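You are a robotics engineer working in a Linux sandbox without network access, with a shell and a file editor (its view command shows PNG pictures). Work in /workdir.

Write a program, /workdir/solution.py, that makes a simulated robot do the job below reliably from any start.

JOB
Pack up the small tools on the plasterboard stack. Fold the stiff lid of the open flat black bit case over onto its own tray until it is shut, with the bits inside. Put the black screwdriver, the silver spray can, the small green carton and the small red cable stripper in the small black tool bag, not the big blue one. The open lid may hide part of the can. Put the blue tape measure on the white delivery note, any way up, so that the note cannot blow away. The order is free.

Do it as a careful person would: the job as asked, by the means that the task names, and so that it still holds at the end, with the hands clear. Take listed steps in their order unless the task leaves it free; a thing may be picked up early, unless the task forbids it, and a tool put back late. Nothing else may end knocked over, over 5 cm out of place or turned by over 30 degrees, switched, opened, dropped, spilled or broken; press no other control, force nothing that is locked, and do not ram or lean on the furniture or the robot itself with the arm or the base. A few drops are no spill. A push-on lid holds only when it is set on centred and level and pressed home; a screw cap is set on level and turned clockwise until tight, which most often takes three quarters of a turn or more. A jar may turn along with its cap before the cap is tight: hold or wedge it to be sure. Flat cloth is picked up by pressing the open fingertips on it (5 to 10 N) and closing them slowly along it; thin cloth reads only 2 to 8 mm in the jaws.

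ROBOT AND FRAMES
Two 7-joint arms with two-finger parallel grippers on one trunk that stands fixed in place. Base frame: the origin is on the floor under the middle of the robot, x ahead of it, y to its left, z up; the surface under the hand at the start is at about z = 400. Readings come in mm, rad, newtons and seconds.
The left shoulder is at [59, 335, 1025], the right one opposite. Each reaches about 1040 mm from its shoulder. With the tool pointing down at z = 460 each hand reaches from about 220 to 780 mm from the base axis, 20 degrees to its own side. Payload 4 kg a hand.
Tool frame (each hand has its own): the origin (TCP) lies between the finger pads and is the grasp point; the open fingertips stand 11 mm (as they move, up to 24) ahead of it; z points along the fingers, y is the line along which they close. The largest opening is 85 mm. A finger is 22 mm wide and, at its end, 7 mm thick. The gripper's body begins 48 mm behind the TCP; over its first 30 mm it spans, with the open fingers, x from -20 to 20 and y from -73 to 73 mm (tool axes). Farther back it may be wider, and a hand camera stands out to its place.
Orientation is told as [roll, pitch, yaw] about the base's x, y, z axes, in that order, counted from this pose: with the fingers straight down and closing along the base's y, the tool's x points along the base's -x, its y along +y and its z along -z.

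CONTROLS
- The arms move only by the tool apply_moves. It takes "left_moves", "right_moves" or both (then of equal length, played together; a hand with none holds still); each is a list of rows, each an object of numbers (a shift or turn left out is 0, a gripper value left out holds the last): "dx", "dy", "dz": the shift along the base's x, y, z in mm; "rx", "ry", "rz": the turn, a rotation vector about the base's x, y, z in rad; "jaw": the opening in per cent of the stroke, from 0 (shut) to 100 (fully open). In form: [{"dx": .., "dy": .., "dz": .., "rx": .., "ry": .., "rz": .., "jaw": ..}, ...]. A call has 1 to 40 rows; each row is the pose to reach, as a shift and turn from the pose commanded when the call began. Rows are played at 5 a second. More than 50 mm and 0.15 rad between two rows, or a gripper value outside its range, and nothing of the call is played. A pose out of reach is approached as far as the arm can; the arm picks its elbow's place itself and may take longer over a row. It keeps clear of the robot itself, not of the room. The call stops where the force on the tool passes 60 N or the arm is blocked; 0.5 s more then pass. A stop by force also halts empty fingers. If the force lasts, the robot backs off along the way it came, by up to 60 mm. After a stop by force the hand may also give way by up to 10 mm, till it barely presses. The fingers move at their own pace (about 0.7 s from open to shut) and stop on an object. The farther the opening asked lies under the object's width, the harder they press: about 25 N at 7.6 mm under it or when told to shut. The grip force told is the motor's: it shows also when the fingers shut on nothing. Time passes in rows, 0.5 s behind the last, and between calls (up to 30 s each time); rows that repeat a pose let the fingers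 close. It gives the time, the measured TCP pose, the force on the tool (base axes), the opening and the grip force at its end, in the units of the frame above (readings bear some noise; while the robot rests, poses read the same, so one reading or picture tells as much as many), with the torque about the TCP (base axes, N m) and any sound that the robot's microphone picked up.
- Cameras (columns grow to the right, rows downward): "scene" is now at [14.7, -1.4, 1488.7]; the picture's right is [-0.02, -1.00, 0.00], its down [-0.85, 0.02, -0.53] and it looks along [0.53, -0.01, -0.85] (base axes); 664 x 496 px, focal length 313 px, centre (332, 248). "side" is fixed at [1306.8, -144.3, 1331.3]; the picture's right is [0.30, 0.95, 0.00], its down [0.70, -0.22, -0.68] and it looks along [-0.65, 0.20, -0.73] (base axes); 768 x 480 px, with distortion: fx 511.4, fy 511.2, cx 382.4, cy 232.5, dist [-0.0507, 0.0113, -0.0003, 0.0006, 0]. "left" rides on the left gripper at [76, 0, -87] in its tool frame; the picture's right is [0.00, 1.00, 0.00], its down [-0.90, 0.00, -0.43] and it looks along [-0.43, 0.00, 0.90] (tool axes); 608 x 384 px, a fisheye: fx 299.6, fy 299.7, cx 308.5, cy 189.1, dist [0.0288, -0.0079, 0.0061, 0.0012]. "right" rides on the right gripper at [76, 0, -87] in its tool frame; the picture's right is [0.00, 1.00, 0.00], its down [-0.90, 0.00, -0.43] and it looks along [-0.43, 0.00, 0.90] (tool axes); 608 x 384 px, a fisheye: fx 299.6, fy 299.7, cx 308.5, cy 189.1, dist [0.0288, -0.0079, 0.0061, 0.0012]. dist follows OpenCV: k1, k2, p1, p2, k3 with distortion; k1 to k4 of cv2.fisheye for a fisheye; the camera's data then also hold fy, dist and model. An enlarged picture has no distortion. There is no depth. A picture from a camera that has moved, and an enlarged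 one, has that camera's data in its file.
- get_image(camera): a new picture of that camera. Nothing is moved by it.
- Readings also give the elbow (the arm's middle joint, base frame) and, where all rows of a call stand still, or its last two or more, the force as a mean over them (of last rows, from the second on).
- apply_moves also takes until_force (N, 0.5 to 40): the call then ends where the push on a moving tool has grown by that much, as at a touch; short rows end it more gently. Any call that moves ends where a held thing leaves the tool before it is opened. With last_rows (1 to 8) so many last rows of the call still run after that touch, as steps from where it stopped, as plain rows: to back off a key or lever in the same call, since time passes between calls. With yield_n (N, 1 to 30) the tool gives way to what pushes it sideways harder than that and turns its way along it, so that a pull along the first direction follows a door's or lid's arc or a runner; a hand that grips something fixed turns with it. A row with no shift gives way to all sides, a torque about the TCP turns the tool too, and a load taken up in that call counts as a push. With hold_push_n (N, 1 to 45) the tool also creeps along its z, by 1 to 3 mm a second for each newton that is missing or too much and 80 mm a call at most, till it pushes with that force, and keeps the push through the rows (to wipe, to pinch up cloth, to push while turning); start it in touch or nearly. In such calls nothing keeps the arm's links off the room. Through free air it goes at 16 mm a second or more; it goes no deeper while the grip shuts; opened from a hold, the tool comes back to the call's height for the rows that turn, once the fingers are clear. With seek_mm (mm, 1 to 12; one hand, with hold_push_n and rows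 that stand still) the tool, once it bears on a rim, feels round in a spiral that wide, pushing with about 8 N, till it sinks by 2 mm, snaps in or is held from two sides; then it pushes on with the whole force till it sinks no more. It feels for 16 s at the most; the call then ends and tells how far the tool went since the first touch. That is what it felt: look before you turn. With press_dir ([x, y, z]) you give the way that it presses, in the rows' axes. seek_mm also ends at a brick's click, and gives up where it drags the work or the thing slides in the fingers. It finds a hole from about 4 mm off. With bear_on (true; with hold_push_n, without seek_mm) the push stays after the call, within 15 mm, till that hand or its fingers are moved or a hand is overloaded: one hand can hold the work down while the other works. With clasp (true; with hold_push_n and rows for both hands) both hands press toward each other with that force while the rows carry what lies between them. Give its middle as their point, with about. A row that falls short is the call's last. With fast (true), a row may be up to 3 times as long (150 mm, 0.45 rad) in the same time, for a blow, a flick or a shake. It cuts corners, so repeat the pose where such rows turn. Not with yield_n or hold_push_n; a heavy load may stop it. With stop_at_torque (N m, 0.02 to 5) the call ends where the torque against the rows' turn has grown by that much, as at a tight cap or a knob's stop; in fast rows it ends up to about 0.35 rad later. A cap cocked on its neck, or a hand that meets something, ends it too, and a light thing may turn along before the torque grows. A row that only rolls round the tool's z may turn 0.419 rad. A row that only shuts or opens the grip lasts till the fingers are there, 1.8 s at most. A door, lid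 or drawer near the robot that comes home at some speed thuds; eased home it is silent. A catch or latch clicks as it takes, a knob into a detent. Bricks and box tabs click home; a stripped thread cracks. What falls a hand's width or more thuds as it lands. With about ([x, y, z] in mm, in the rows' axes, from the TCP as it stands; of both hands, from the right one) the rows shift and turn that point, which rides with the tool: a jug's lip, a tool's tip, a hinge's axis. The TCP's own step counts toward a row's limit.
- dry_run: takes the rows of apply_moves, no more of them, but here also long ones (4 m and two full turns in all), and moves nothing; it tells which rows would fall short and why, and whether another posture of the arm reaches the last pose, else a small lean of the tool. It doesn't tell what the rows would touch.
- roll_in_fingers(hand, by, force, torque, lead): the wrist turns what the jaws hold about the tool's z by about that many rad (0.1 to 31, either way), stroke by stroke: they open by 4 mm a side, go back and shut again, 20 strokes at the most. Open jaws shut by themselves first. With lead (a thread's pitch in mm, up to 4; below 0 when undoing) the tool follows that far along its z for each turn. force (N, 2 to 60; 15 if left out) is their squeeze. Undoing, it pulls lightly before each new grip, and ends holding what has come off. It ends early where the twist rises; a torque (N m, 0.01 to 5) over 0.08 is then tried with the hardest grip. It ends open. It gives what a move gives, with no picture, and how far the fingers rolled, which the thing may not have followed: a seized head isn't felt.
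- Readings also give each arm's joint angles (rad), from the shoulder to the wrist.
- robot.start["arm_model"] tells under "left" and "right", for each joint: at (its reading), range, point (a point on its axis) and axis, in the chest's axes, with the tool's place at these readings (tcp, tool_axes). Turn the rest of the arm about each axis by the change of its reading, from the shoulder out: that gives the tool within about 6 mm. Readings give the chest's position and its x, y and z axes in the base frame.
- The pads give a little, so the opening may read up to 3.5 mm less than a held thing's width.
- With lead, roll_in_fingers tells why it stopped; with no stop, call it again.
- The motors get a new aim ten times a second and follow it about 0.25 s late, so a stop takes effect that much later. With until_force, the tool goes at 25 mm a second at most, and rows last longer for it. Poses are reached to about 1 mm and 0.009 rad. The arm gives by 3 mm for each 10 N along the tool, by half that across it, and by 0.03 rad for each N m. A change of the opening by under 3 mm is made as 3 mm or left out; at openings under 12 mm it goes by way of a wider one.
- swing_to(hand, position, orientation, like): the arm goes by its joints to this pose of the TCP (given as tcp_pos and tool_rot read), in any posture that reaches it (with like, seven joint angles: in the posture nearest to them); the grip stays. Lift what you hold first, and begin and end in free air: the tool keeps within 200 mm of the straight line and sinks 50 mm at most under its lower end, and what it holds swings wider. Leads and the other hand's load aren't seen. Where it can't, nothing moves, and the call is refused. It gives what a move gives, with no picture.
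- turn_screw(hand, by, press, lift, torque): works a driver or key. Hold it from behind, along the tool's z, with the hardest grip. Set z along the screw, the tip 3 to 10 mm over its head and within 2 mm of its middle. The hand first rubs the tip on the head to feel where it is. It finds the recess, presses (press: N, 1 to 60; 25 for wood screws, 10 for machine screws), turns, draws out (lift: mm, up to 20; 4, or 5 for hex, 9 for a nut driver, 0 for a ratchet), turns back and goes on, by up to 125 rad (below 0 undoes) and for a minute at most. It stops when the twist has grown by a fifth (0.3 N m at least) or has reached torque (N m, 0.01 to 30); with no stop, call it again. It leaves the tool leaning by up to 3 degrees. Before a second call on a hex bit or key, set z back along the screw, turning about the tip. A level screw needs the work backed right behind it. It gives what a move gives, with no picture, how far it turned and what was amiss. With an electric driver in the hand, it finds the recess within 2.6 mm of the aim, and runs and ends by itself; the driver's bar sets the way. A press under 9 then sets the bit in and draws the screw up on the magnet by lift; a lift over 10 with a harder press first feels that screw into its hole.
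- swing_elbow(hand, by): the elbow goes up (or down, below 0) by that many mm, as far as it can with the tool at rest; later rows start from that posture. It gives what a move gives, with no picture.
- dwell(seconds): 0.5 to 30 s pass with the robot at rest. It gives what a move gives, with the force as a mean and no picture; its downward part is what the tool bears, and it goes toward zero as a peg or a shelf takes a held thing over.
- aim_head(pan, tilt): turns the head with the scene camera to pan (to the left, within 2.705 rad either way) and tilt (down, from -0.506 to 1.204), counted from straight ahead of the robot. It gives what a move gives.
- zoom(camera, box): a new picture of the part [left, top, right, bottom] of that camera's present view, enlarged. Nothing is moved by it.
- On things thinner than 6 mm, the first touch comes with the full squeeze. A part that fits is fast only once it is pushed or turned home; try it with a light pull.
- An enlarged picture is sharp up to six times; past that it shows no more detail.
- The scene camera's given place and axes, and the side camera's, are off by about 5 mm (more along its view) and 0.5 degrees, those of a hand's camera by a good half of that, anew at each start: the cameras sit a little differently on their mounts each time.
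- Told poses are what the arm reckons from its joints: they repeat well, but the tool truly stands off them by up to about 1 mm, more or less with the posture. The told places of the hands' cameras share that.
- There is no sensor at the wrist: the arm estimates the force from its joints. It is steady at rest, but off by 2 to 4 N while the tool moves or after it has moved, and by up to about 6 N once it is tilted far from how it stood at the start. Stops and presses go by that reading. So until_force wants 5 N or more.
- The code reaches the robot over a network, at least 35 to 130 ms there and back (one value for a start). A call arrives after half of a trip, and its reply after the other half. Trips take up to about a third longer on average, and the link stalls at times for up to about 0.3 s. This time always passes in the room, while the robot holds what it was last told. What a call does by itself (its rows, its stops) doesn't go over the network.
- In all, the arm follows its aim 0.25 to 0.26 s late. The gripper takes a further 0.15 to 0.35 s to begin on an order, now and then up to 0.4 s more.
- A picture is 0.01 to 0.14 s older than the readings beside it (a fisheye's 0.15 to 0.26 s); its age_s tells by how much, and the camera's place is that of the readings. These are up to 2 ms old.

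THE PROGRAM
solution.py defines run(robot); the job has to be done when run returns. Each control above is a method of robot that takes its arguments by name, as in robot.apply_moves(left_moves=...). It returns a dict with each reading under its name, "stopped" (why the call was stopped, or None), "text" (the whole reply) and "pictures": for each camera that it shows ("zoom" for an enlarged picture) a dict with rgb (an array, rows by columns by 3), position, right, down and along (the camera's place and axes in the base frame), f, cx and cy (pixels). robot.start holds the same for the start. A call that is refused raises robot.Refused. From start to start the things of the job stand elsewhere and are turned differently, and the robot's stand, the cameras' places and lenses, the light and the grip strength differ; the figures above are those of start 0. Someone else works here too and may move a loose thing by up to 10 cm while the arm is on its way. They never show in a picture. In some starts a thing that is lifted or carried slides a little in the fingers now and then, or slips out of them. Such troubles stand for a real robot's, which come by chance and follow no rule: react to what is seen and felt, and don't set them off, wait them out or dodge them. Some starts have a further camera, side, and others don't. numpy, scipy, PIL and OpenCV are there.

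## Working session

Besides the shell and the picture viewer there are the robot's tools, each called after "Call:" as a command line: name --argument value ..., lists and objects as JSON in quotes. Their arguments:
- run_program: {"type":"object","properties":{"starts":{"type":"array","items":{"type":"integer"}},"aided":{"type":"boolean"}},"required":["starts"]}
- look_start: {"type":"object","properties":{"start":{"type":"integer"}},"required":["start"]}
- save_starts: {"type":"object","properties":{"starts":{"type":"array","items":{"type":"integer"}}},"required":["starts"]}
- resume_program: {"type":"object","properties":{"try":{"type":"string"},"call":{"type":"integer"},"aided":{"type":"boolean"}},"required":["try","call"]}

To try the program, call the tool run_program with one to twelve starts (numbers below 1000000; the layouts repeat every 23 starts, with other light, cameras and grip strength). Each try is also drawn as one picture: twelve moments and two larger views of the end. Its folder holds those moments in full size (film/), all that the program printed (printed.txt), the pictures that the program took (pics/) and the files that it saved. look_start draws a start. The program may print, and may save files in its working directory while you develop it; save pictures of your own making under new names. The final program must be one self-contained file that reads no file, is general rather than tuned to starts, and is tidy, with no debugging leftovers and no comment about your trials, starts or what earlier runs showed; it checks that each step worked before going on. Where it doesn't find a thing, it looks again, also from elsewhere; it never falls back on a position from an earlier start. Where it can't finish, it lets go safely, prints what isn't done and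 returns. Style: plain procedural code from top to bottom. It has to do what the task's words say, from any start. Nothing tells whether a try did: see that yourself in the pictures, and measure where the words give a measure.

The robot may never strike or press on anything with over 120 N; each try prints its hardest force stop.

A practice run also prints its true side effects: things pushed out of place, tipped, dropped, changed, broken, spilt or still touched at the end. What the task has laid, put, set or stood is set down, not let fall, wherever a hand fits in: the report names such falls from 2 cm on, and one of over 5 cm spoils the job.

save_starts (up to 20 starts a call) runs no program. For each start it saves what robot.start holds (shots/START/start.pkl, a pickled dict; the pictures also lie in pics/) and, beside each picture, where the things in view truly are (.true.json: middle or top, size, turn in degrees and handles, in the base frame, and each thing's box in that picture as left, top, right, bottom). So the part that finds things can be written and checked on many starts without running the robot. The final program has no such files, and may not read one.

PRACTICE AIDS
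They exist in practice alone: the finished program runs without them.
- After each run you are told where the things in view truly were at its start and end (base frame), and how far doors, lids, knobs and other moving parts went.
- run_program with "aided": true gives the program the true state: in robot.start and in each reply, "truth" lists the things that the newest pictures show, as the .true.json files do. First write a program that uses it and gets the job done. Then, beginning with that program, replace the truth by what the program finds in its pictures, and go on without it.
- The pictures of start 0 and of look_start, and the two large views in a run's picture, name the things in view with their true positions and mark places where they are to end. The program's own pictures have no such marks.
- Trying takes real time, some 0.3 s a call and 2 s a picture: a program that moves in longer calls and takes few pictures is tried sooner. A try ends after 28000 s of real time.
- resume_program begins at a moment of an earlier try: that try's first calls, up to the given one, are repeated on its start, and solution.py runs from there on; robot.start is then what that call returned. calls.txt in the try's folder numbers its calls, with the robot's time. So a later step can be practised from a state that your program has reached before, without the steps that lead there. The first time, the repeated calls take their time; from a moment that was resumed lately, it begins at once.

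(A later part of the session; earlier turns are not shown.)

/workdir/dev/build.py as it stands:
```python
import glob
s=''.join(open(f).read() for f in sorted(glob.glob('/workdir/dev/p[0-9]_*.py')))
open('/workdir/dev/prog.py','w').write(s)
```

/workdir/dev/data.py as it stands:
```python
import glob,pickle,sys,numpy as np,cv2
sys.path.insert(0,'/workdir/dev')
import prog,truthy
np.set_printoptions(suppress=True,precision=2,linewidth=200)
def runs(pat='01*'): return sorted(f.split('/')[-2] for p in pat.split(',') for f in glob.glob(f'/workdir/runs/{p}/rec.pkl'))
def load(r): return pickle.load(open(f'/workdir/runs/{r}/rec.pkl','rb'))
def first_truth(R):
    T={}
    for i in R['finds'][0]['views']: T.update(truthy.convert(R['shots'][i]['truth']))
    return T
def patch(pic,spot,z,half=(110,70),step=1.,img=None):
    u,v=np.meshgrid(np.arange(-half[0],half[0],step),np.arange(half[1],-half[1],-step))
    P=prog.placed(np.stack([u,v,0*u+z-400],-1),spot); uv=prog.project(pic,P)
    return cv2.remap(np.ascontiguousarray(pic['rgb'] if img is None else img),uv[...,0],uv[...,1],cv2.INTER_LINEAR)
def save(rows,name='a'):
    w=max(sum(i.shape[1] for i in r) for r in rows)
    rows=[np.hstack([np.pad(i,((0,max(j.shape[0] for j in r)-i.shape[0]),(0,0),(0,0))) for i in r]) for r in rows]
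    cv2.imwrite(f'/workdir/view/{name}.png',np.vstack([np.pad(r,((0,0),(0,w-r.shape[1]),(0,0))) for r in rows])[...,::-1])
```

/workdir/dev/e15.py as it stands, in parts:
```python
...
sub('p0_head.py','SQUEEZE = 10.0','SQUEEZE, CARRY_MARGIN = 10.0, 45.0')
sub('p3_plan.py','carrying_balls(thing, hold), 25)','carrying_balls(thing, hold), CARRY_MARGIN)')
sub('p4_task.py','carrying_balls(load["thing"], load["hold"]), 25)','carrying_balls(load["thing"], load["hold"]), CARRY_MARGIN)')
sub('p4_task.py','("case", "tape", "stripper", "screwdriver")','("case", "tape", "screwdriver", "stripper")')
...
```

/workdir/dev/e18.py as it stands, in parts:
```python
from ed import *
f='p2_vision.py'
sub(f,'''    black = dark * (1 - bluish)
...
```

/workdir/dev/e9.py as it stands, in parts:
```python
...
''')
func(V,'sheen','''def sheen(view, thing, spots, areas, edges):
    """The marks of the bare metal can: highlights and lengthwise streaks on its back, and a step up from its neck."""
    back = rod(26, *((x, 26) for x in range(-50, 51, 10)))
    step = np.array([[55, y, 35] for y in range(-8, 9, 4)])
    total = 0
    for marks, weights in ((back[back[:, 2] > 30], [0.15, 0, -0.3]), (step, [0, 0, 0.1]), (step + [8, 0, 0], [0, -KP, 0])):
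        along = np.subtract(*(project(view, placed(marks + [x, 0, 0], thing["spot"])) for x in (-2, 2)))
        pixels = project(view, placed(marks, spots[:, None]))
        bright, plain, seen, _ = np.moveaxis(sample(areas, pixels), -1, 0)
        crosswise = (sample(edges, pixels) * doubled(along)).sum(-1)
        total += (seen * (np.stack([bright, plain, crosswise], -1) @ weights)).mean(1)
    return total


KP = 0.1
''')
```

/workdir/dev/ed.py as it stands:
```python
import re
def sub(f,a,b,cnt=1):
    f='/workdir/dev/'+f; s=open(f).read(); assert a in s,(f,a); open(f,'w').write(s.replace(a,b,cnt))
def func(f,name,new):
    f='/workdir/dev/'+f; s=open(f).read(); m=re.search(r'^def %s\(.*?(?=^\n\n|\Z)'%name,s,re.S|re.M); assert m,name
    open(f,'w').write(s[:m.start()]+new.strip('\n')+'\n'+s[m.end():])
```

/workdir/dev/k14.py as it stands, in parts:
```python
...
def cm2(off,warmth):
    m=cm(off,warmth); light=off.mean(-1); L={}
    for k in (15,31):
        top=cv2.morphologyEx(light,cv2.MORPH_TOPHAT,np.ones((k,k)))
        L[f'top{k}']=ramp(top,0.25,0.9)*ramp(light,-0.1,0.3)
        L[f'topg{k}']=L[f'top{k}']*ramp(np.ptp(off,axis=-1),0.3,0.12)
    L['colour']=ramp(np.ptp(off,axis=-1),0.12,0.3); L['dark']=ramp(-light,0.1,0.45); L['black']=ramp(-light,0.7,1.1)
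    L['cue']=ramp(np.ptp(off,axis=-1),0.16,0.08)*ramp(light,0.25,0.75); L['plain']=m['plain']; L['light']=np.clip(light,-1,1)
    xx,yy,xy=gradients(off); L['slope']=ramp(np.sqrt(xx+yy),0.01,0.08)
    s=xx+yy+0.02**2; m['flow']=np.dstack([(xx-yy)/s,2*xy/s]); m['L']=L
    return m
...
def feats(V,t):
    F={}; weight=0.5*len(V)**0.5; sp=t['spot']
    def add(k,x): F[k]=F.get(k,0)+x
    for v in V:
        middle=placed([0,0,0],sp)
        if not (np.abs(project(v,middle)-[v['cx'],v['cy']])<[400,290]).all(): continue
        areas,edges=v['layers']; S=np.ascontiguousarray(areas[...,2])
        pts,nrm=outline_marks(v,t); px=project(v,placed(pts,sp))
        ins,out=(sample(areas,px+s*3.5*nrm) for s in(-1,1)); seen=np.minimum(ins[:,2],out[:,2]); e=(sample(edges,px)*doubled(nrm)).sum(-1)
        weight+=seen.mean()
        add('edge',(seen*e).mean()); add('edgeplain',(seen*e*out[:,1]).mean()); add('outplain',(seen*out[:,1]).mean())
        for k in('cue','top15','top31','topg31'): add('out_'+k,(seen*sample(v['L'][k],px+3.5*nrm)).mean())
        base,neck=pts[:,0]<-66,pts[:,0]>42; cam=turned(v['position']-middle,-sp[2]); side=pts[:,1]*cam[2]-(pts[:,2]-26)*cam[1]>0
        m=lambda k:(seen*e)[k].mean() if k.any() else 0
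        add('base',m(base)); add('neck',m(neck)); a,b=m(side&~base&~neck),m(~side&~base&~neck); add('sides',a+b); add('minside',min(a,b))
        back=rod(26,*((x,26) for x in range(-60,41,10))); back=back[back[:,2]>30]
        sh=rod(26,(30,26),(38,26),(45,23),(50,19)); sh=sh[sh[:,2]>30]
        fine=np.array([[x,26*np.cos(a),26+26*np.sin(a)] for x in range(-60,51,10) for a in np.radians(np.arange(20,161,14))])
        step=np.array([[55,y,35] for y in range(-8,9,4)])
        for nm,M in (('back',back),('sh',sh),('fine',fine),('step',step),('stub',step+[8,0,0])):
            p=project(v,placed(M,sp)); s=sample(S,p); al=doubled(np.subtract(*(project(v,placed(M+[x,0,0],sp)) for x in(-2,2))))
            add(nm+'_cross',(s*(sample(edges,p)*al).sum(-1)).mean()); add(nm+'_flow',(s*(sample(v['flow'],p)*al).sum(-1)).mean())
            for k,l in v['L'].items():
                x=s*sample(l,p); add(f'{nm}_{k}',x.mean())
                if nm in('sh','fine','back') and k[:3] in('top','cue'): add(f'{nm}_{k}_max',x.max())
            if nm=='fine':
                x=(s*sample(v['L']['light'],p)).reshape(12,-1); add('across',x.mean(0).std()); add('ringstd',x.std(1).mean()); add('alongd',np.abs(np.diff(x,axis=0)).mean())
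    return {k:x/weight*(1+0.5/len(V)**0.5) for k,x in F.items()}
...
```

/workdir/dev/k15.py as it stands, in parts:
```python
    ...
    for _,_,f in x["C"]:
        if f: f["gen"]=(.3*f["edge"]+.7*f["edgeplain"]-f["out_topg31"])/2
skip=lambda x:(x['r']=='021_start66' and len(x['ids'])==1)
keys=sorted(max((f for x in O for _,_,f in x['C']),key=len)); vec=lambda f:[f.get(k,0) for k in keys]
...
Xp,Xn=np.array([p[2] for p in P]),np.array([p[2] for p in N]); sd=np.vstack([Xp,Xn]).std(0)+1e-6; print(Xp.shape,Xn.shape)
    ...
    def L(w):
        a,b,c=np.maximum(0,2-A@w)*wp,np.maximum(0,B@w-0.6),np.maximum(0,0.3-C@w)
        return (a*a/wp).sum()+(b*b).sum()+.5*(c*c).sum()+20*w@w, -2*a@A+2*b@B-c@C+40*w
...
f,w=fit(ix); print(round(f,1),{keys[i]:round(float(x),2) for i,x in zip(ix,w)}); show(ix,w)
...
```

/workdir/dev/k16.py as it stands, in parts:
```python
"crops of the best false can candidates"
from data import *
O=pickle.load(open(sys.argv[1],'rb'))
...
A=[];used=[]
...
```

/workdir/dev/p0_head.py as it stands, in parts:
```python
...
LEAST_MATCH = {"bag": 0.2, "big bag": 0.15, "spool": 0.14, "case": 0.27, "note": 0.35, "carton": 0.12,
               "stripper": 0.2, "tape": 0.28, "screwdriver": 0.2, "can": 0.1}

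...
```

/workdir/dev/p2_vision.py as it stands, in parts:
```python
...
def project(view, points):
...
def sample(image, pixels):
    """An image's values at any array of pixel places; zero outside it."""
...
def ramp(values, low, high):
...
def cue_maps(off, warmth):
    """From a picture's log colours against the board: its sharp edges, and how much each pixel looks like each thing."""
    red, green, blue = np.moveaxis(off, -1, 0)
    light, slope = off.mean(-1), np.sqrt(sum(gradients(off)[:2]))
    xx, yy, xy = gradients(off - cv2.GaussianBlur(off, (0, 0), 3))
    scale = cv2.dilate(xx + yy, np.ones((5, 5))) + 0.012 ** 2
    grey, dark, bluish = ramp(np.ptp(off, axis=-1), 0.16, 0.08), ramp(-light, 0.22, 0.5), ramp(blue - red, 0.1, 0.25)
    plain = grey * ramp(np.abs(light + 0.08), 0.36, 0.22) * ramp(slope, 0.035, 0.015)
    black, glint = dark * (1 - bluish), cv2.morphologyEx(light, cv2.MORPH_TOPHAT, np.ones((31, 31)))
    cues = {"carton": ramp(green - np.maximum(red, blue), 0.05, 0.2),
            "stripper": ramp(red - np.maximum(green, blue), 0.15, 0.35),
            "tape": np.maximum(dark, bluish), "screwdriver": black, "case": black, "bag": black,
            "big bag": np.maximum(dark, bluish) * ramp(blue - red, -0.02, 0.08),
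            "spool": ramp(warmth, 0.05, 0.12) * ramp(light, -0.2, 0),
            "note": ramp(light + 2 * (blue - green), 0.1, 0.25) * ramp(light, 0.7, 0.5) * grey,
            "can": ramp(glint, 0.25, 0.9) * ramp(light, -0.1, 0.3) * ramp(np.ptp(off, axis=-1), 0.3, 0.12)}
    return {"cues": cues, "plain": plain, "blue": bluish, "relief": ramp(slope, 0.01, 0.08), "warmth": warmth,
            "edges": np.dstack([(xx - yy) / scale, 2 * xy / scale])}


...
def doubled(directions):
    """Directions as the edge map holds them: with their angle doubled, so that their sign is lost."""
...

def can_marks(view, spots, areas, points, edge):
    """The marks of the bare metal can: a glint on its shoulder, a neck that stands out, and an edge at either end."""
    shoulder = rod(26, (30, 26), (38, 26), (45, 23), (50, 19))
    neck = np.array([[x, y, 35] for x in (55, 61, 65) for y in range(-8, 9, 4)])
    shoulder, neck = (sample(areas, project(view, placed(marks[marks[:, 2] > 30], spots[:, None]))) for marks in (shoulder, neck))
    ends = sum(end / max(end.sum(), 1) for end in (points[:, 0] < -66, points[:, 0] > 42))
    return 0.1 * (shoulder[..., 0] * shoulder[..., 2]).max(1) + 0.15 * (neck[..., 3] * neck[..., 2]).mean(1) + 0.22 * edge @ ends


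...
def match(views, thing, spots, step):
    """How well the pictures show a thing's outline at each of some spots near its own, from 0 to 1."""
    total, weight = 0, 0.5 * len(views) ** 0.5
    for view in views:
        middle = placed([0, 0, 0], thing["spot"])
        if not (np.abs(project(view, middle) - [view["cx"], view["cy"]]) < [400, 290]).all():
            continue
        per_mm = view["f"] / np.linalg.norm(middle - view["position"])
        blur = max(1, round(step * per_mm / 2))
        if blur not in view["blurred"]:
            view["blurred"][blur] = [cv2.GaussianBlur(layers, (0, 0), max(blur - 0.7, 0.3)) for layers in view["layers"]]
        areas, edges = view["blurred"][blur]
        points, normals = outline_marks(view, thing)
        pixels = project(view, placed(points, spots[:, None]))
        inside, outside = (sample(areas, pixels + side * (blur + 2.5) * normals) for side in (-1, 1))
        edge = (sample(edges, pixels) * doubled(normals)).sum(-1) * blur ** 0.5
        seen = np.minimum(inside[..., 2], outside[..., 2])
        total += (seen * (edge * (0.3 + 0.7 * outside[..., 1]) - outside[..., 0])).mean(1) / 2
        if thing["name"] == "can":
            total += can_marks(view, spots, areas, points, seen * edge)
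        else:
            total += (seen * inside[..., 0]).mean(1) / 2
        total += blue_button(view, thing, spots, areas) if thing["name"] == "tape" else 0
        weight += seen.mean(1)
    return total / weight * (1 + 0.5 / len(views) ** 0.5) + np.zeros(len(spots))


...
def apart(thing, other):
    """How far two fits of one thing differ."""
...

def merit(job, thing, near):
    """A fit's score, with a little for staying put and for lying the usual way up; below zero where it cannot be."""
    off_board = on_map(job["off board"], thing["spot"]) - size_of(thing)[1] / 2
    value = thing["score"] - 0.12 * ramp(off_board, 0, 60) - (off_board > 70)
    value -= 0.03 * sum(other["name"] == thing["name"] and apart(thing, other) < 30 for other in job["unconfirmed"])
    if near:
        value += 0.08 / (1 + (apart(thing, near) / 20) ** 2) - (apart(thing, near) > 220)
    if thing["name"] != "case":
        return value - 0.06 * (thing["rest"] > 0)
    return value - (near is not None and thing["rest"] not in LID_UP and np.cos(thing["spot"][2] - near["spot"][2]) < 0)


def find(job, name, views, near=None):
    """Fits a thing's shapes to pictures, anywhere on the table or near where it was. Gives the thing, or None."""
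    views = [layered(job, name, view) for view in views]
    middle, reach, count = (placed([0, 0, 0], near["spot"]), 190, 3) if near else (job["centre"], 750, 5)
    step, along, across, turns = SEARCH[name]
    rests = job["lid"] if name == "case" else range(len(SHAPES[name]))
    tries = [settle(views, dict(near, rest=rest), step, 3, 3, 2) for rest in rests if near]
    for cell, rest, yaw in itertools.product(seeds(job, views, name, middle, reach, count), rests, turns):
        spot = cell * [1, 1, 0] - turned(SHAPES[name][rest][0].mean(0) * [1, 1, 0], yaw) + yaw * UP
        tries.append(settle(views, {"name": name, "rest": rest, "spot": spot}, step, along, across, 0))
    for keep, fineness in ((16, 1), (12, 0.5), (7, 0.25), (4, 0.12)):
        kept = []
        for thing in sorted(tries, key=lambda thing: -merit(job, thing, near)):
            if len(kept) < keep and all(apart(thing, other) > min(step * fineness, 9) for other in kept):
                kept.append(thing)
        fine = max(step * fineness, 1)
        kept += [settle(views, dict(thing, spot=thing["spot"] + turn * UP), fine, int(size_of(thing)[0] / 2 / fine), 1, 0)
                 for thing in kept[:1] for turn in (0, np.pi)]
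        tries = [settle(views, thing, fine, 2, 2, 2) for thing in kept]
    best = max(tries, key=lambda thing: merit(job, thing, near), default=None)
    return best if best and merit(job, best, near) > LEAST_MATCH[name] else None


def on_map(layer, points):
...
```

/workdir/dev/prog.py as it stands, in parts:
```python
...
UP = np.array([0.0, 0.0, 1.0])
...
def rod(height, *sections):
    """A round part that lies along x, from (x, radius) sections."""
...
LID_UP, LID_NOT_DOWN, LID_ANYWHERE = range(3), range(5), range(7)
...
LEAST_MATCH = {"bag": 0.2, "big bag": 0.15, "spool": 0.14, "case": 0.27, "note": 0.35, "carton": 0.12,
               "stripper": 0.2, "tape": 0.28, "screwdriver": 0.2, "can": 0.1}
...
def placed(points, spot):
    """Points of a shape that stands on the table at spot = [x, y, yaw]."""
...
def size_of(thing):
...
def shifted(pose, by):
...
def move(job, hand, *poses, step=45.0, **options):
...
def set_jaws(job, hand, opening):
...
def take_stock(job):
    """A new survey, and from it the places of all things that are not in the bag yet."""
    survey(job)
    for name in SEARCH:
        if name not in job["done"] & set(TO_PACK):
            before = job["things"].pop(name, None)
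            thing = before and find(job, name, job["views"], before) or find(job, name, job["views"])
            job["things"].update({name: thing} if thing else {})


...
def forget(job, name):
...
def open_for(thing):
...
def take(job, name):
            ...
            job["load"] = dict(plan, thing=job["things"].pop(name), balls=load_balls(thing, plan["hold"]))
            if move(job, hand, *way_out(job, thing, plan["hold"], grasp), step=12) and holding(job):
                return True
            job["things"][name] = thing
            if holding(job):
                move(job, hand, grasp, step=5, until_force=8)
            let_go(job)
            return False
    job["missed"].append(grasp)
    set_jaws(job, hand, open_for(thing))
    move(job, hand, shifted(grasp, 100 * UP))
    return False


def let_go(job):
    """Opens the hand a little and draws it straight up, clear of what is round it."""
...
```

View /workdir/view/a.png

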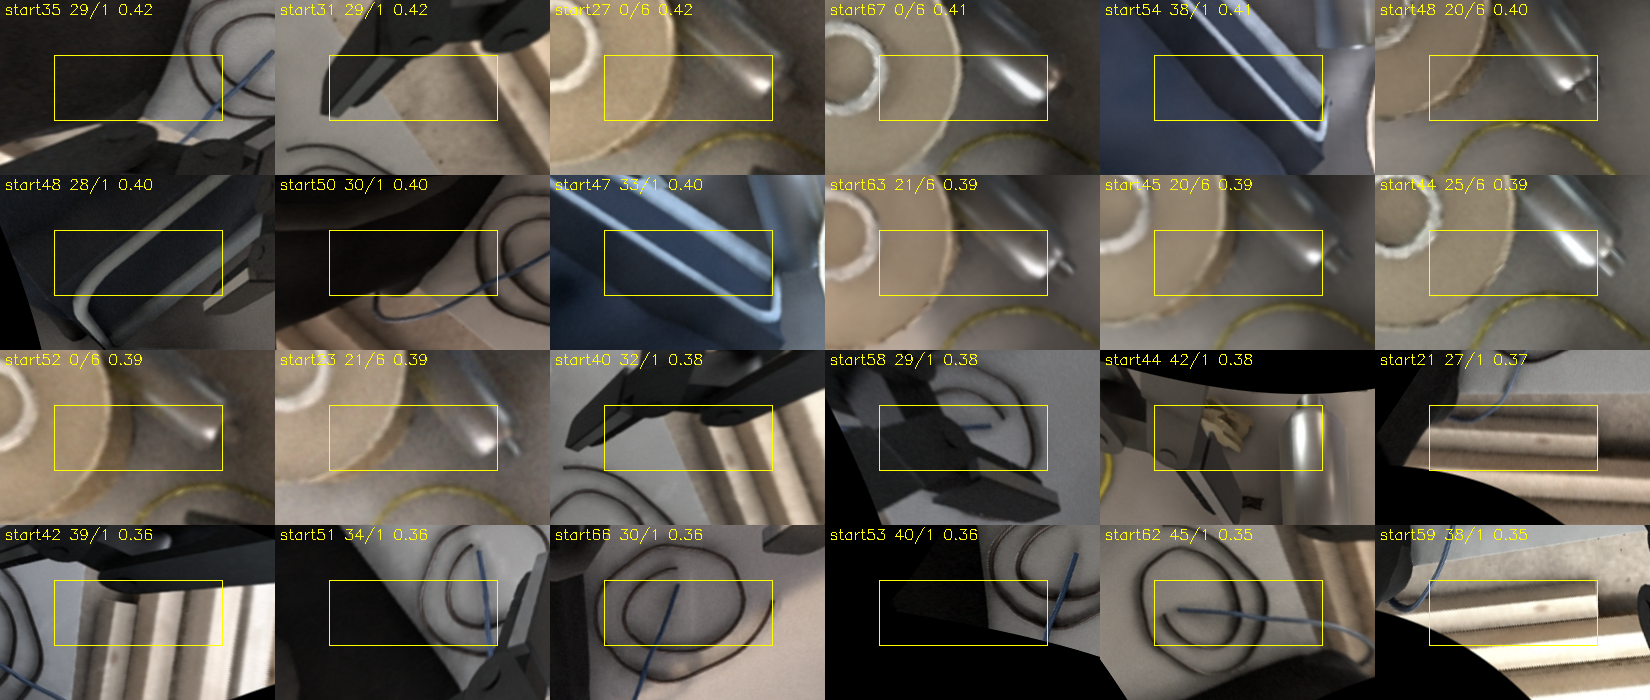

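```bash
cd /workdir/dev; python3 - <<'EOF'
s=open('k14.py').read()
s=s.replace("    def add(k,x): F[k]=F.get(k,0)+x\n","    def add(k,x): F[k]=F.get(k,0)+x*(seen.mean() if k.startswith(('sh_','step','stub','base','neck')) or k.endswith('max') else 1)\n")
s=s.replace("for k in (15,31):","for k in (31,):").replace("'cue','top15','top31'","'cue','top31'")
s=s.replace("    L['colour']=","    L['toph']=ramp(top,0.3,0.9)*ramp(light,0.15,0.6)*ramp(np.ptp(off,axis=-1),0.25,0.1)\n    L['colour']=").replace("'cue','top31'","'cue','toph','top31'")
open('k14.py','w').write(s)
EOF
time python3 k14.py /tmp/cand.pkl /tmp/cand2.pkl >/dev/null; python3 k15.py gen 8 _top31 | cut -c1-250; sed -i 's/f\["out_topg31"\]/f["out_toph"]/' k15.py;  python3 k15.py gen,back_cross,sh_toph_max 5 _top31 topg cue flow | cut -c1-250
```

```text
(612, 87) (644, 87)
111.6 [('sh_toph_max', np.float64(111.6)), ('sh_toph', np.float64(122.0)), ('fine_toph_max', np.float64(133.2)), ('sh_topg31', np.float64(134.5))]
   true [0.96 0.98 1.02 1.04 1.06 1.06] 2.59 false [2.29 2.2  2.   1.94 1.87 1.74] flips 43
81.8 [('back_flow', np.float64(81.8)), ('fine_flow', np.float64(82.3)), ('back_cross', np.float64(84.5)), ('fine_cross', np.float64(86.9))]
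   true [1.1  1.11 1.13 1.14 1.17 1.17] 2.33 false [1.88 1.78 1.73 1.71 1.66 1.65] flips 41
70.2 [('step_slope', np.float64(70.2)), ('back_light', np.float64(71.5)), ('fine_light', np.float64(72.3)), ('sh_slope', np.float64(74.6))]
   true [0.96 0.99 1.02 1.03 1.07 1.09] 2.29 false [1.86 1.67 1.67 1.63 1.58 1.54] flips 19
64.3 [('back_light', np.float64(64.3)), ('back_cue', np.float64(64.7)), ('fine_light', np.float64(64.8)), ('fine_cue', np.float64(64.9))]
   true [0.95 0.97 0.98 0.99 1.   1.03] 2.3 false [1.95 1.69 1.63 1.59 1.58 1.56] flips 20
56.1 [('sh_dark', np.float64(56.1)), ('sh_light', np.float64(56.7)), ('sh_colour', np.float64(58.3)), ('step_colour', np.float64(59.4))]
   true [0.83 0.9  0.91 0.91 0.94 1.  ] 2.34 false [1.71 1.63 1.62 1.46 1.4  1.39] flips 15
53.0 [('back_cue_max', np.float64(53.0)), ('sh_flow', np.float64(53.1)), ('sh_cue_max', np.float64(53.2)), ('stub_slope', np.float64(53.2))]
   true [0.92 0.96 0.97 0.98 1.   1.23] 2.34 false [1.76 1.65 1.52 1.52 1.52 1.46] flips 16
49.7 [('back_plain', np.float64(49.7)), ('fine_plain', np.float64(49.8)), ('alongd', np.float64(50.2)), ('sh_flow', np.float64(50.4))]
   true [0.88 0.9  0.94 1.08 1.1  1.1 ] 2.43 false [1.63 1.58 1.56 1.49 1.42 1.39] flips 17
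46.1 [('outplain', np.float64(46.1)), ('stub_slope', np.float64(47.0)), ('sh_flow', np.float64(47.1)), ('sh_cross', np.float64(47.3))]
   true [0.91 0.97 1.01 1.09 1.17 1.25] 2.49 false [1.56 1.54 1.5  1.48 1.46 1.37] flips 22
46.1 {'gen': 7.96, 'sh_toph_max': 0.64, 'back_flow': -1.23, 'step_slope': 0.52, 'back_light': -1.83, 'sh_dark': -1.41, 'back_cue_max': 0.59, 'back_plain': -1.11, 'outplain': 0.82}
   true [0.91 0.97 1.01 1.09 1.17 1.25] 2.49 false [1.56 1.54 1.5  1.48 1.46 1.37] flips 22
020_start56 (31,) [511.07 145.49  -3.4 ]
021_start63 (36,) [589.25  81.9    1.31]
020_start56 (31,) [513.72 147.84  -3.44]
019_start37 (32,) [ 277.97 -108.78   -1.  ]
019_start37 (32,) [ 270.86 -116.42   -1.06]
013_start21 (27,) [598.04 435.69   3.96]
021_start48 (29,) [661.62 304.47   1.43]
019_start35 (31,) [443.82 131.77   4.19]
020_start44 (43,) [614.27 440.14   0.77]
013_start13 (33,) [639.08 193.37   4.19]
(612, 87) (644, 87)
83.8 [('back_light', np.float64(83.8)), ('fine_light', np.float64(84.9)), ('step_slope', np.float64(86.6)), ('sh_slope', np.float64(92.3))]
   true [0.96 0.97 1.   1.01 1.07 1.08] 2.25 false [2.16 1.99 1.85 1.85 1.74 1.64] flips 45
75.1 [('sh_dark', np.float64(75.1)), ('fine_toph_max', np.float64(75.3)), ('sh_colour', np.float64(75.7)), ('sh_light', np.float64(75.8))]
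   true [0.83 0.88 0.96 1.02 1.03 1.12] 2.33 false [2.12 1.95 1.87 1.82 1.76 1.74] flips 36
64.8 [('step_slope', np.float64(64.8)), ('fine_toph_max', np.float64(65.2)), ('stub_slope', np.float64(65.9)), ('back_toph_max', np.float64(67.9))]
   true [0.69 0.74 0.87 0.9  0.92 0.96] 2.32 false [1.66 1.65 1.63 1.6  1.53 1.5 ] flips 19
60.0 [('fine_toph_max', np.float64(60.0)), ('back_toph_max', np.float64(60.4)), ('edgeplain', np.float64(61.3)), ('sh_colour', np.float64(61.4))]
   true [0.83 0.84 0.88 0.97 1.09 1.12] 2.25 false [1.67 1.61 1.59 1.58 1.56 1.49] flips 18
56.4 [('alongd', np.float64(56.4)), ('neck', np.float64(57.2)), ('back_slope', np.float64(57.3)), ('stub_toph', np.float64(57.3))]
   true [0.77 0.81 0.91 1.03 1.06 1.11] 2.32 false [1.7  1.66 1.56 1.53 1.52 1.52] flips 15
56.4 {'gen': 9.83, 'back_cross': -2.49, 'sh_toph_max': 0.56, 'back_light': -1.84, 'sh_dark': -1.31, 'step_slope': 0.46, 'fine_toph_max': 0.76, 'alongd': -2.25}
   true [0.77 0.81 0.91 1.03 1.06 1.11] 2.32 false [1.7  1.66 1.56 1.53 1.52 1.52] flips 15
020_start56 (31,) [511.07 145.49  -3.4 ]
020_start56 (31,) [513.72 147.84  -3.44]
019_start37 (31,) [ 273.31 -106.91   -1.06]
019_start37 (32,) [ 270.86 -116.42   -1.06]
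021_start63 (36,) [589.25  81.9    1.31]
021_start58 (29,) [466.45   9.88   0.76]
020_start44 (43,) [614.27 440.14   0.77]
013_start21 (27,) [598.04 435.69   3.96]
021_start58 (29,) [566.54 -65.36   1.76]
021_start62 (29, 30, 31, 32, 33, 34) [ 767.1  -237.41    0.43]
real	3m33.742s
user	6m32.399s
sys	0m7.896s
```

```bash
cd /workdir/dev; cat >> k15.py <<'EOF'
for k in (6,1):
    a=np.array([len(p[0]['ids'])==k for p in P]); b=np.array([len(p[0]['ids'])==k for p in N]); u=w/w[0]
    print(k,'true',np.percentile(Xp[a][:,ix]@u,[0,1,5,50])*100,'false',np.sort(Xn[b][:,ix]@u)[::-1][:10]*100)
print({keys[i]:round(float(x),3) for i,x in zip(ix,u)})
EOF
for s in gen,back_cross,sh_toph_max,step_slope gen,back_cross,sh_toph_max,step_slope,back_toph_max,back_toph gen,back_cross,sh_toph_max,step_slope,stub_slope,back_toph_max,back_toph,back_plain,back_slope,base,neck gen,back_cross,sh_toph_max,step_slope,back_toph_max,back_light; do python3 k15.py $s 0 | grep -v "^0[12]" | cut -c1-250; done
```

```text
(612, 87) (644, 87)
86.6 {'gen': 9.34, 'back_cross': -1.93, 'sh_toph_max': 0.95, 'step_slope': 0.55}
   true [0.9  0.91 0.92 1.   1.09 1.12] 2.21 false [1.82 1.69 1.69 1.65 1.65 1.65] flips 22
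6 true [15.85 16.31 18.79 21.11] false [16.23 16.02 15.9  15.68 15.   14.93 14.92 14.91 14.73 14.55]
1 true [ 9.63 11.78 16.11 25.96] false [19.52 18.15 18.05 17.69 17.68 17.65 16.76 16.19 16.14 15.56]
{'gen': 1.0, 'back_cross': -0.207, 'sh_toph_max': 0.102, 'step_slope': 0.059}
(612, 87) (644, 87)
82.0 {'gen': 8.44, 'back_cross': -2.16, 'sh_toph_max': 0.83, 'step_slope': 0.53, 'back_toph_max': 0.47, 'back_toph': -3.23}
   true [0.97 0.99 1.05 1.09 1.09 1.13] 2.21 false [1.78 1.66 1.66 1.66 1.64 1.62] flips 21
6 true [18.37 19.06 20.86 23.31] false [19.15 19.03 18.96 18.72 16.35 16.1  15.14 14.08 14.03 14.01]
1 true [11.48 13.07 18.23 28.44] false [21.12 19.73 19.68 19.64 19.39 18.86 18.71 18.38 17.91 17.75]
{'gen': 1.0, 'back_cross': -0.256, 'sh_toph_max': 0.099, 'step_slope': 0.063, 'back_toph_max': 0.055, 'back_toph': -0.383}
(612, 87) (644, 87)
64.1 {'gen': 8.33, 'back_cross': -3.94, 'sh_toph_max': 0.9, 'step_slope': 0.58, 'stub_slope': 0.1, 'back_toph_max': 0.77, 'back_toph': -3.09, 'back_plain': -0.91, 'back_slope': -1.35, 'base': 0.68, 'neck': 0.79}
   true [0.77 0.81 0.96 0.97 1.04 1.2 ] 2.41 false [1.91 1.72 1.7  1.45 1.44 1.43] flips 17
6 true [18.84 19.76 21.15 24.52] false [17.32 17.14 16.72 16.32 15.08 14.99 14.45 14.05 13.69 13.56]
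1 true [ 9.25 12.99 19.02 32.64] false [22.91 20.71 20.47 17.43 17.07 17.03 16.83 16.62 16.59 16.19]
{'gen': 1.0, 'back_cross': -0.473, 'sh_toph_max': 0.109, 'step_slope': 0.07, 'stub_slope': 0.012, 'back_toph_max': 0.093, 'back_toph': -0.371, 'back_plain': -0.109, 'back_slope': -0.162, 'base': 0.082, 'neck': 0.095}
(612, 87) (644, 87)
74.5 {'gen': 8.88, 'back_cross': -2.14, 'sh_toph_max': 0.83, 'step_slope': 0.36, 'back_toph_max': 0.31, 'back_light': -1.05}
   true [0.92 0.94 0.97 1.   1.02 1.08] 2.2 false [1.84 1.83 1.68 1.58 1.57 1.54] flips 19
6 true [17.   17.95 19.71 22.45] false [17.82 17.33 17.24 16.97 15.36 14.74 14.54 14.4  13.95 12.89]
1 true [10.31 11.63 17.3  26.94] false [20.75 20.62 18.87 17.63 17.35 17.04 16.87 16.69 16.54 16.26]
{'gen': 1.0, 'back_cross': -0.24, 'sh_toph_max': 0.093, 'step_slope': 0.04, 'back_toph_max': 0.035, 'back_light': -0.118}
```

```bash
cd /workdir/dev; cat > e19.py <<'EOF'
from ed import *
f='p2_vision.py'
sub(f,'ramp(glint, 0.25, 0.9) * ramp(light, -0.1, 0.3) * ramp(np.ptp(off, axis=-1), 0.3, 0.12)','ramp(glint, 0.3, 0.9) * ramp(light, 0.15, 0.6) * ramp(np.ptp(off, axis=-1), 0.25, 0.1)')
func(f,'can_marks','''
def sheen(view, thing, spots, areas, edges):
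    """The marks of the bare metal can: lengthwise streaks, a narrow glint that is strongest on its shoulder, and its neck."""
    back, shoulder = rod(26, *((x, 26) for x in range(-60, 41, 10))), rod(26, (30, 26), (38, 26), (45, 23), (50, 19))
    neck = np.array([[x, y, 35] for x in (55, 58) for y in range(-8, 9, 4)])
    total = 0
    for marks, peak, weights in ((back[back[:, 2] > 30], 0.08, [-0.35, -0.05, -0.08, -0.4]),
                                 (shoulder[shoulder[:, 2] > 30], 0.11, [0, 0, 0, 0]), (neck, 0, [0, 0, 0.07, 0.03])):
        along = np.subtract(*(project(view, placed(marks + [x, 0, 0], thing["spot"])) for x in (-2, 2)))
        pixels = project(view, placed(marks, spots[:, None]))
        glint, plain, seen, relief = np.moveaxis(sample(areas, pixels), -1, 0)
        crosswise = (sample(edges, pixels) * doubled(along)).sum(-1)
        total += peak * (seen * glint).max(1) + (seen * (np.stack([glint, plain, relief, crosswise], -1) @ weights)).mean(1)
    return total
''')
sub(f,'''        if thing["name"] == "can":
            total += can_marks(view, spots, areas, points, seen * edge)
        else:
            total += (seen * inside[..., 0]).mean(1) / 2
''','''        if thing["name"] == "can":
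            total += seen.mean(1) * sheen(view, thing, spots, areas, edges)
        else:
            total += (seen * inside[..., 0]).mean(1) / 2
''')
EOF
python3 e19.py; python3 build.py; time python3 k13.py /tmp/cand3.pkl; python3 k16.py /tmp/cand3.pkl
```

```text
6 93 true [21.49 22.53 23.28 25.45] false [ 0.   12.12 14.68 23.38] seed rank [86  7]
1 220 true [ 0.    1.44 22.5  31.41] false [ 0.    0.   23.42 28.9 ] seed rank [181   1   0   0   0   0   0   0   0   0   0   0   0   0   0   0   0   0   0   0  38]
real	2m35.931s
user	4m28.439s
sys	0m1.308s
```

View /workdir/view/a.png

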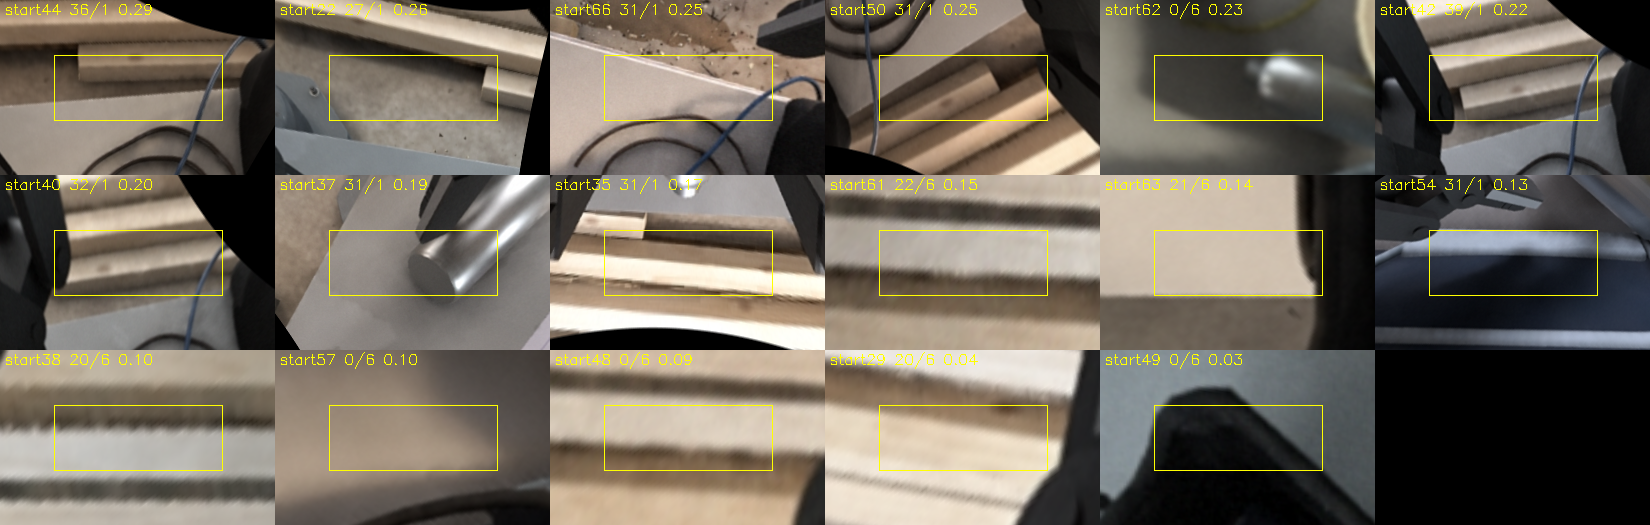

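```bash
cd /workdir/dev; sed -i 's/"screwdriver": 0.2, "can": 0.1}/"screwdriver": 0.2, "can": 0.16}/' p0_head.py; python3 build.py; P='013*,014*,015*,019*,02*'; (python3 ev.py survey 'big bag,can' "$P"; python3 ev.py near can "$P";  python3 ev.py moved can "$P"; python3 ev.py absent can "$P") 2>&1
```

```text
big bag     44/45 mean [-0.  -2.1 -0.8] sd [3.1 4.  1.2] score [0.22 0.25 0.27] cpu 1.4
     big bag 013_start13 0 [ -8. -16.  -3.   0.] 0.27
can         29/45 mean [-1.6 -0.8 -0.1] sd [3.1 3.  3.3] score [0.22 0.24 0.26] cpu 2.2
     can 013_start21 0 [-3. -7.  6.  0.] 0.28
     can 014_start23 0 [-3. -9.  5.  0.] 0.25
     can 019_start35 0 [ 1.  8. -4.  0.] 0.25
     can 019_start43 0 [-1. -9.  7.  0.] 0.26
     can 019_start44 0 [-8. -8.  7.  0.] 0.25
     can 019_start45 0 [ -4. -11.   4.   0.] 0.24
can         190/204 mean [-0.2 -1.1  0.4] sd [3.  2.5 1.9] score [0.14 0.25 0.32] cpu 0.7
     can 014_start23 21 [-4. -2. -8.  0.] 0.26
     can 019_start45 20 [ -1. -10.   5.   0.] 0.25
     can 020_start44 25 [-6. -7.  0.  0.] 0.25
     can 020_start48 20 [ 1. -9.  0.  0.] 0.25
     can 020_start51 33 [18.  1. -8.  0.] 0.27
     can 020_start54 29 [ 1. -8.  5.  0.] 0.33
can         174/204 mean [-0.1 -1.1  0.4] sd [3.1 2.5 1.9] score [0.21 0.26 0.32] cpu 0.7
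     can 013_start13 31 [ 18. -18.   0.   0.] 0.18
     can 013_start22 25 [ -12.   -1. -180.    0.] 0.29
     can 013_start22 26 [  -9.   -2. -177.    0.] 0.3
     can 013_start22 27 [ -51. -170.  176.    0.] 0.25
     can 014_start23 21 [-4. -2. -9.  0.] 0.26
     can 015_start27 36 None None
can false scores [0.26 0.25 0.2  0.2  0.17] 204
```

```bash
cd /workdir/dev; cat pe.py; P='013*,014*,015*,019*,02*'; for m in near moved; do python3 ev.py $m can "$P" | head -1; python3 - <<'EOF'
import pickle,numpy as np
np.set_printoptions(suppress=True)
for x in pickle.load(open('/tmp/ev.pkl','rb')):
    if x[4] is None or (np.abs(x[4][:3])>[12,11,10]).any(): print('  ',x[0],x[1],None if x[4] is None else x[4].round(),x[3] and round(float(x[3]['score']),2))
EOF
done
```

```text
import pickle,sys,numpy as np
np.set_printoptions(suppress=True,precision=2,linewidth=200)
O=pickle.load(open('/tmp/ev.pkl','rb')); last=None
for x in O:
    if x[2]==sys.argv[1]:
        if x[0]!=last: print('\n',x[0],end=' '); last=x[0]
        print(x[1],None if x[4] is None else x[4].round().astype(int).tolist(),x[3] and round(float(x[3]['score']),2),end=' | ')
can         190/204 mean [-0.2 -1.1  0.4] sd [3.  2.5 1.9] score [0.14 0.25 0.32] cpu 0.7
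   020_start51 33 [18.  1. -8.  0.] 0.27
   021_start63 35 [   1.   -1. -180.    0.] 0.32
   021_start63 36 [  4.   1. 179.   0.] 0.31
   021_start66 24 None None
   021_start66 30 [ 149. -532. -118.    0.] 0.25
   021_start66 31 [ 169. -528. -128.    0.] 0.26
   021_start66 32 [ 179. -526. -142.    0.] 0.2
   021_start66 33 [ 169. -522. -129.    0.] 0.2
can         174/204 mean [-0.1 -1.1  0.4] sd [3.1 2.5 1.9] score [0.21 0.26 0.32] cpu 0.7
   013_start13 31 [ 18. -18.   0.   0.] 0.18
   013_start22 25 [ -12.   -1. -180.    0.] 0.29
   013_start22 26 [  -9.   -2. -177.    0.] 0.3
   013_start22 27 [ -51. -170.  176.    0.] 0.25
   015_start27 36 None None
   015_start31 20 [-1. -8. 11.  0.] 0.24
   019_start43 27 None None
   019_start45 27 None None
   020_start47 35 None None
   020_start48 20 [  2. -13.   5.   0.] 0.25
   020_start48 28 None None
   020_start51 33 [18.  1. -8.  0.] 0.27
   020_start53 39 [-31. -34. 173.   0.] 0.22
   020_start54 31 None None
   020_start56 29 [-19.  -1. 179.   0.] 0.3
   021_start59 27 None None
   021_start63 35 [   3.   -1. -180.    0.] 0.32
   021_start63 36 [  5.   0. 175.   0.] 0.32
   021_start66 24 None None
   021_start66 30 [ 149. -532. -118.    0.] 0.24
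   021_start66 31 [ 154. -533. -111.    0.] 0.22
   021_start66 32 [ 187. -491. -142.    0.] 0.19
   021_start66 33 [ 183. -494. -142.    0.] 0.19
```

```bash
cd /workdir/dev; cat > e20.py <<'EOF'
from ed import *
f='p2_vision.py'
func(f,'merit','''
def merit(job, thing, near):
    """By how much a fit is good enough, with a little for staying put and for lying the usual way up."""
    name, spot = thing["name"], thing["spot"]
    off_board = on_map(job["off board"], spot) - size_of(thing)[1] / 2
    value = thing["score"] - LEAST_MATCH[name] - 0.12 * ramp(off_board, 0, 60) - (off_board > 70)
    value -= 0.06 * (name != "case" and thing["rest"] > 0)
    if near:
        turned_round = name == "case" and thing["rest"] not in LID_UP and np.cos(spot[2] - near["spot"][2]) < 0
        return value + 0.08 / (1 + (apart(thing, near) / 20) ** 2) - turned_round
    doubts = sum(other["name"] == name and np.linalg.norm((spot - other["spot"])[:2]) < 60 for other in job["unconfirmed"])
    return min(value, value * 0.4 ** doubts)
''')
sub(f,'''    """Fits a thing's shapes to pictures, anywhere on the table or near where it was. Gives the thing, or None."""''',
'''    """Fits a thing's shapes to a survey, or to one picture of where it last was. Gives the thing, or None."""''')
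sub(f,'''(placed([0, 0, 0], near["spot"]), 190, 3) if near else (job["centre"], 750, 5)''','''(job["centre"], 750, 5) if len(views) > 1 else (placed([0, 0, 0], near["spot"]), 190, 3)''')
sub(f,'merit(job, best, near) > LEAST_MATCH[name] else','merit(job, best, near) > 0 else')
sub('p3_plan.py','''            before = job["things"].pop(name, None)
            thing = before and find(job, name, job["views"], before) or find(job, name, job["views"])
''','''            thing = find(job, name, job["views"], job["things"].pop(name, None))
''')
sub('p4_task.py','''    job["missed"].append(grasp)
    set_jaws(job, hand, open_for(thing))
    move(job, hand, shifted(grasp, 100 * UP))
''','''    job["missed"].append(grasp)
    job["unconfirmed"].append(thing)
    set_jaws(job, hand, open_for(thing))
    move(job, hand, shifted(grasp, 100 * UP))
    if sum(other["name"] == name for other in job["unconfirmed"]) % 2 == 0:
        forget(job, name)
''')
EOF
python3 e20.py; python3 build.py; grep -n "forget" p*.py | grep -v prog.py
```

```text
p3_plan.py:53:def forget(job, name):
p3_plan.py:369:    forget(job, name)
p4_task.py:75:        forget(job, name)
p4_task.py:99:        forget(job, name)
p4_task.py:209:    forget(job, thing["name"])
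p4_task.py:242:            forget(job, goal)
p4_task.py:260:        forget(job, name)
```

```bash
cd /workdir/dev; cat > e21.py <<'EOF'
from ed import *
sub('p4_task.py','''    if sum(other["name"] == name for other in job["unconfirmed"]) % 2 == 0:
        forget(job, name)
''','''    forget(job, name)
''')
EOF
python3 e21.py; python3 build.py; P='013*,014*,015*,019*,02*'; time python3 ev.py survey all "$P" 2>&1 | cut -c1-150; cat summ.sh; cat lg.sh; cat fe.py
```

```text
bag         43/45 mean [ 4.7  0.9 -1.7] sd [2.3 3.2 1.1] score [0.28 0.32 0.35] cpu 2.7
     bag 020_start52 0 [10.  9. -2.  0.] 0.38
     bag 020_start53 0 [11. -1. -3.  0.] 0.35
big bag     44/45 mean [-0.  -2.1 -0.8] sd [3.1 4.  1.2] score [0.22 0.25 0.27] cpu 1.5
     big bag 013_start13 0 [ -8. -16.  -3.   0.] 0.27
spool       36/45 mean [2.8 3.1 0. ] sd [2.4 1.7 0. ] score [0.3  0.32 0.37] cpu 0.6
     spool 013_start13 0 [9. 2. 0. 0.] 0.33
     spool 014_start23 0 [0. 8. 0. 0.] 0.42
     spool 019_start42 0 [4. 9. 0. 0.] 0.39
     spool 020_start51 0 [3. 7. 0. 0.] 0.36
     spool 020_start52 0 [9. 7. 0. 0.] 0.37
     spool 021_start57 0 [ 4. 10.  0.  0.] 0.28
case        42/45 mean [ 0.9 -2.1  0.5] sd [2.7 1.7 0.6] score [0.34 0.41 0.48] cpu 2.5
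     case 020_start48 0 [-1. -8. -1.  0.] 0.33
     case 020_start52 0 [-5. -8. -1.  0.] 0.49
     case 021_start48 0 [-1. -8. -1.  0.] 0.33
note        45/45 mean [ 3.4 -1.1 -0. ] sd [2.4 2.4 0.5] score [0.42 0.49 0.64] cpu 0.7
carton      42/45 mean [ 0.8 -0.9  0.8] sd [3.  2.3 1.5] score [0.24 0.35 0.47] cpu 0.8
     carton 020_start48 0 [-11.  -8.   8.   0.] 0.32
     carton 021_start48 0 [-10.  -9.   5.   0.] 0.32
     carton 021_start62 0 [-2. -7. -3.  0.] 0.31
stripper    44/45 mean [ 0.5  0.4 -0. ] sd [2.4 2.5 1.7] score [0.44 0.49 0.53] cpu 0.5
     stripper 020_start52 0 [10.  4.  1.  0.] 0.54
tape        38/45 mean [-0.3 -0.7 -0.6] sd [2.7 2.7 2.6] score [0.39 0.46 0.55] cpu 0.9
     tape 020_start47 0 None None
     tape 020_start48 0 [-9.  4. -3.  0.] 0.39
     tape 020_start52 0 [-1.  8. -3.  0.] 0.49
     tape 020_start56 0 [-2. -2. -9.  0.] 0.41
     tape 021_start48 0 [-9.  3. -6.  0.] 0.4
     tape 021_start58 0 [ 1. -7.  1.  0.] 0.53
screwdriver 42/45 mean [ 0.7 -0.1 -0.4] sd [2.6 3.  0.8] score [0.24 0.28 0.34] cpu 1.5
     screwdriver 014_start23 0 [-1.  8.  1.  0.] 0.34
     screwdriver 020_start52 0 [  5. -11.  -1.   0.] 0.26
     screwdriver 021_start57 0 [2. 8. 1. 0.] 0.3
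can         29/45 mean [-1.6 -0.8 -0.1] sd [3.1 3.  3.3] score [0.22 0.24 0.26] cpu 2.2
     can 013_start21 0 [-3. -7.  6.  0.] 0.28
     can 014_start23 0 [-3. -9.  5.  0.] 0.25
     can 019_start35 0 [ 1.  8. -4.  0.] 0.25
     can 019_start43 0 [-1. -9.  7.  0.] 0.26
     can 019_start44 0 [-8. -8.  7.  0.] 0.25
     can 019_start45 0 [ -4. -11.   4.   0.] 0.24
for r in "$@"; do echo -n "$(basename $r)"; awk '/> deliver/{printf " | %s:",substr($3,1,4)} /< touch_down/{printf " %.0f",$3} /give_up_load None/{printf " GIVEUP"} /< take False/{printf " TAKEFAIL"} /> survey/{printf " S"} /< shut_case/{printf " case:%s",$3}' $r/log.txt; echo; done
grep -v '^ *#' $1/log.txt | grep -v -e '> choose_p' -e '> carry_over' -e '> touch_down' -e '< survey' | sed 's/array//g; s/np.float64//g; s/[][(),]//g; s/  */ /g; s/(1 is at the shoulder)//' | cut -c1-140
"fe.py pattern: errors of the finds logged in aided runs"
from data import *
import ev,collections
G=collections.defaultdict(list)
for r in runs(sys.argv[1]):
    R=load(r)
    for f in R['finds']:
        e=ev.err(f['found'],f['truth']); n=f['name']; lim=[25,20,6] if n in('big bag','spool') else [11,10,11]
        if e is None or (np.abs(e[:3])>lim).any() or e[3]: print(r,n,f['views'][0],len(f['views']),'near' if f['near'] else '',None if e is None else e.round(),f['found'] and round(float(f['found']['score']),2),f['truth'] and f['truth']['spot'].round())
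        else: G[n,len(f['views'])>1].append(np.r_[e[:3],f['found']['score']])
if len(sys.argv)>2:
  for k,v in G.items(): v=np.array(v); print(k,len(v),v[:,:3].mean(0).round(1),v[:,:3].std(0).round(1),np.percentile(v[:,3],[0,10,50]))
real	5m46.469s
user	11m2.579s
sys	0m13.300s
```

```bash
cd /workdir; cat solution.py
```

```text
import sys; sys.path.insert(0,'/workdir/dev')
import wrap
def run(robot): wrap.run(robot,use_truth=False)
```

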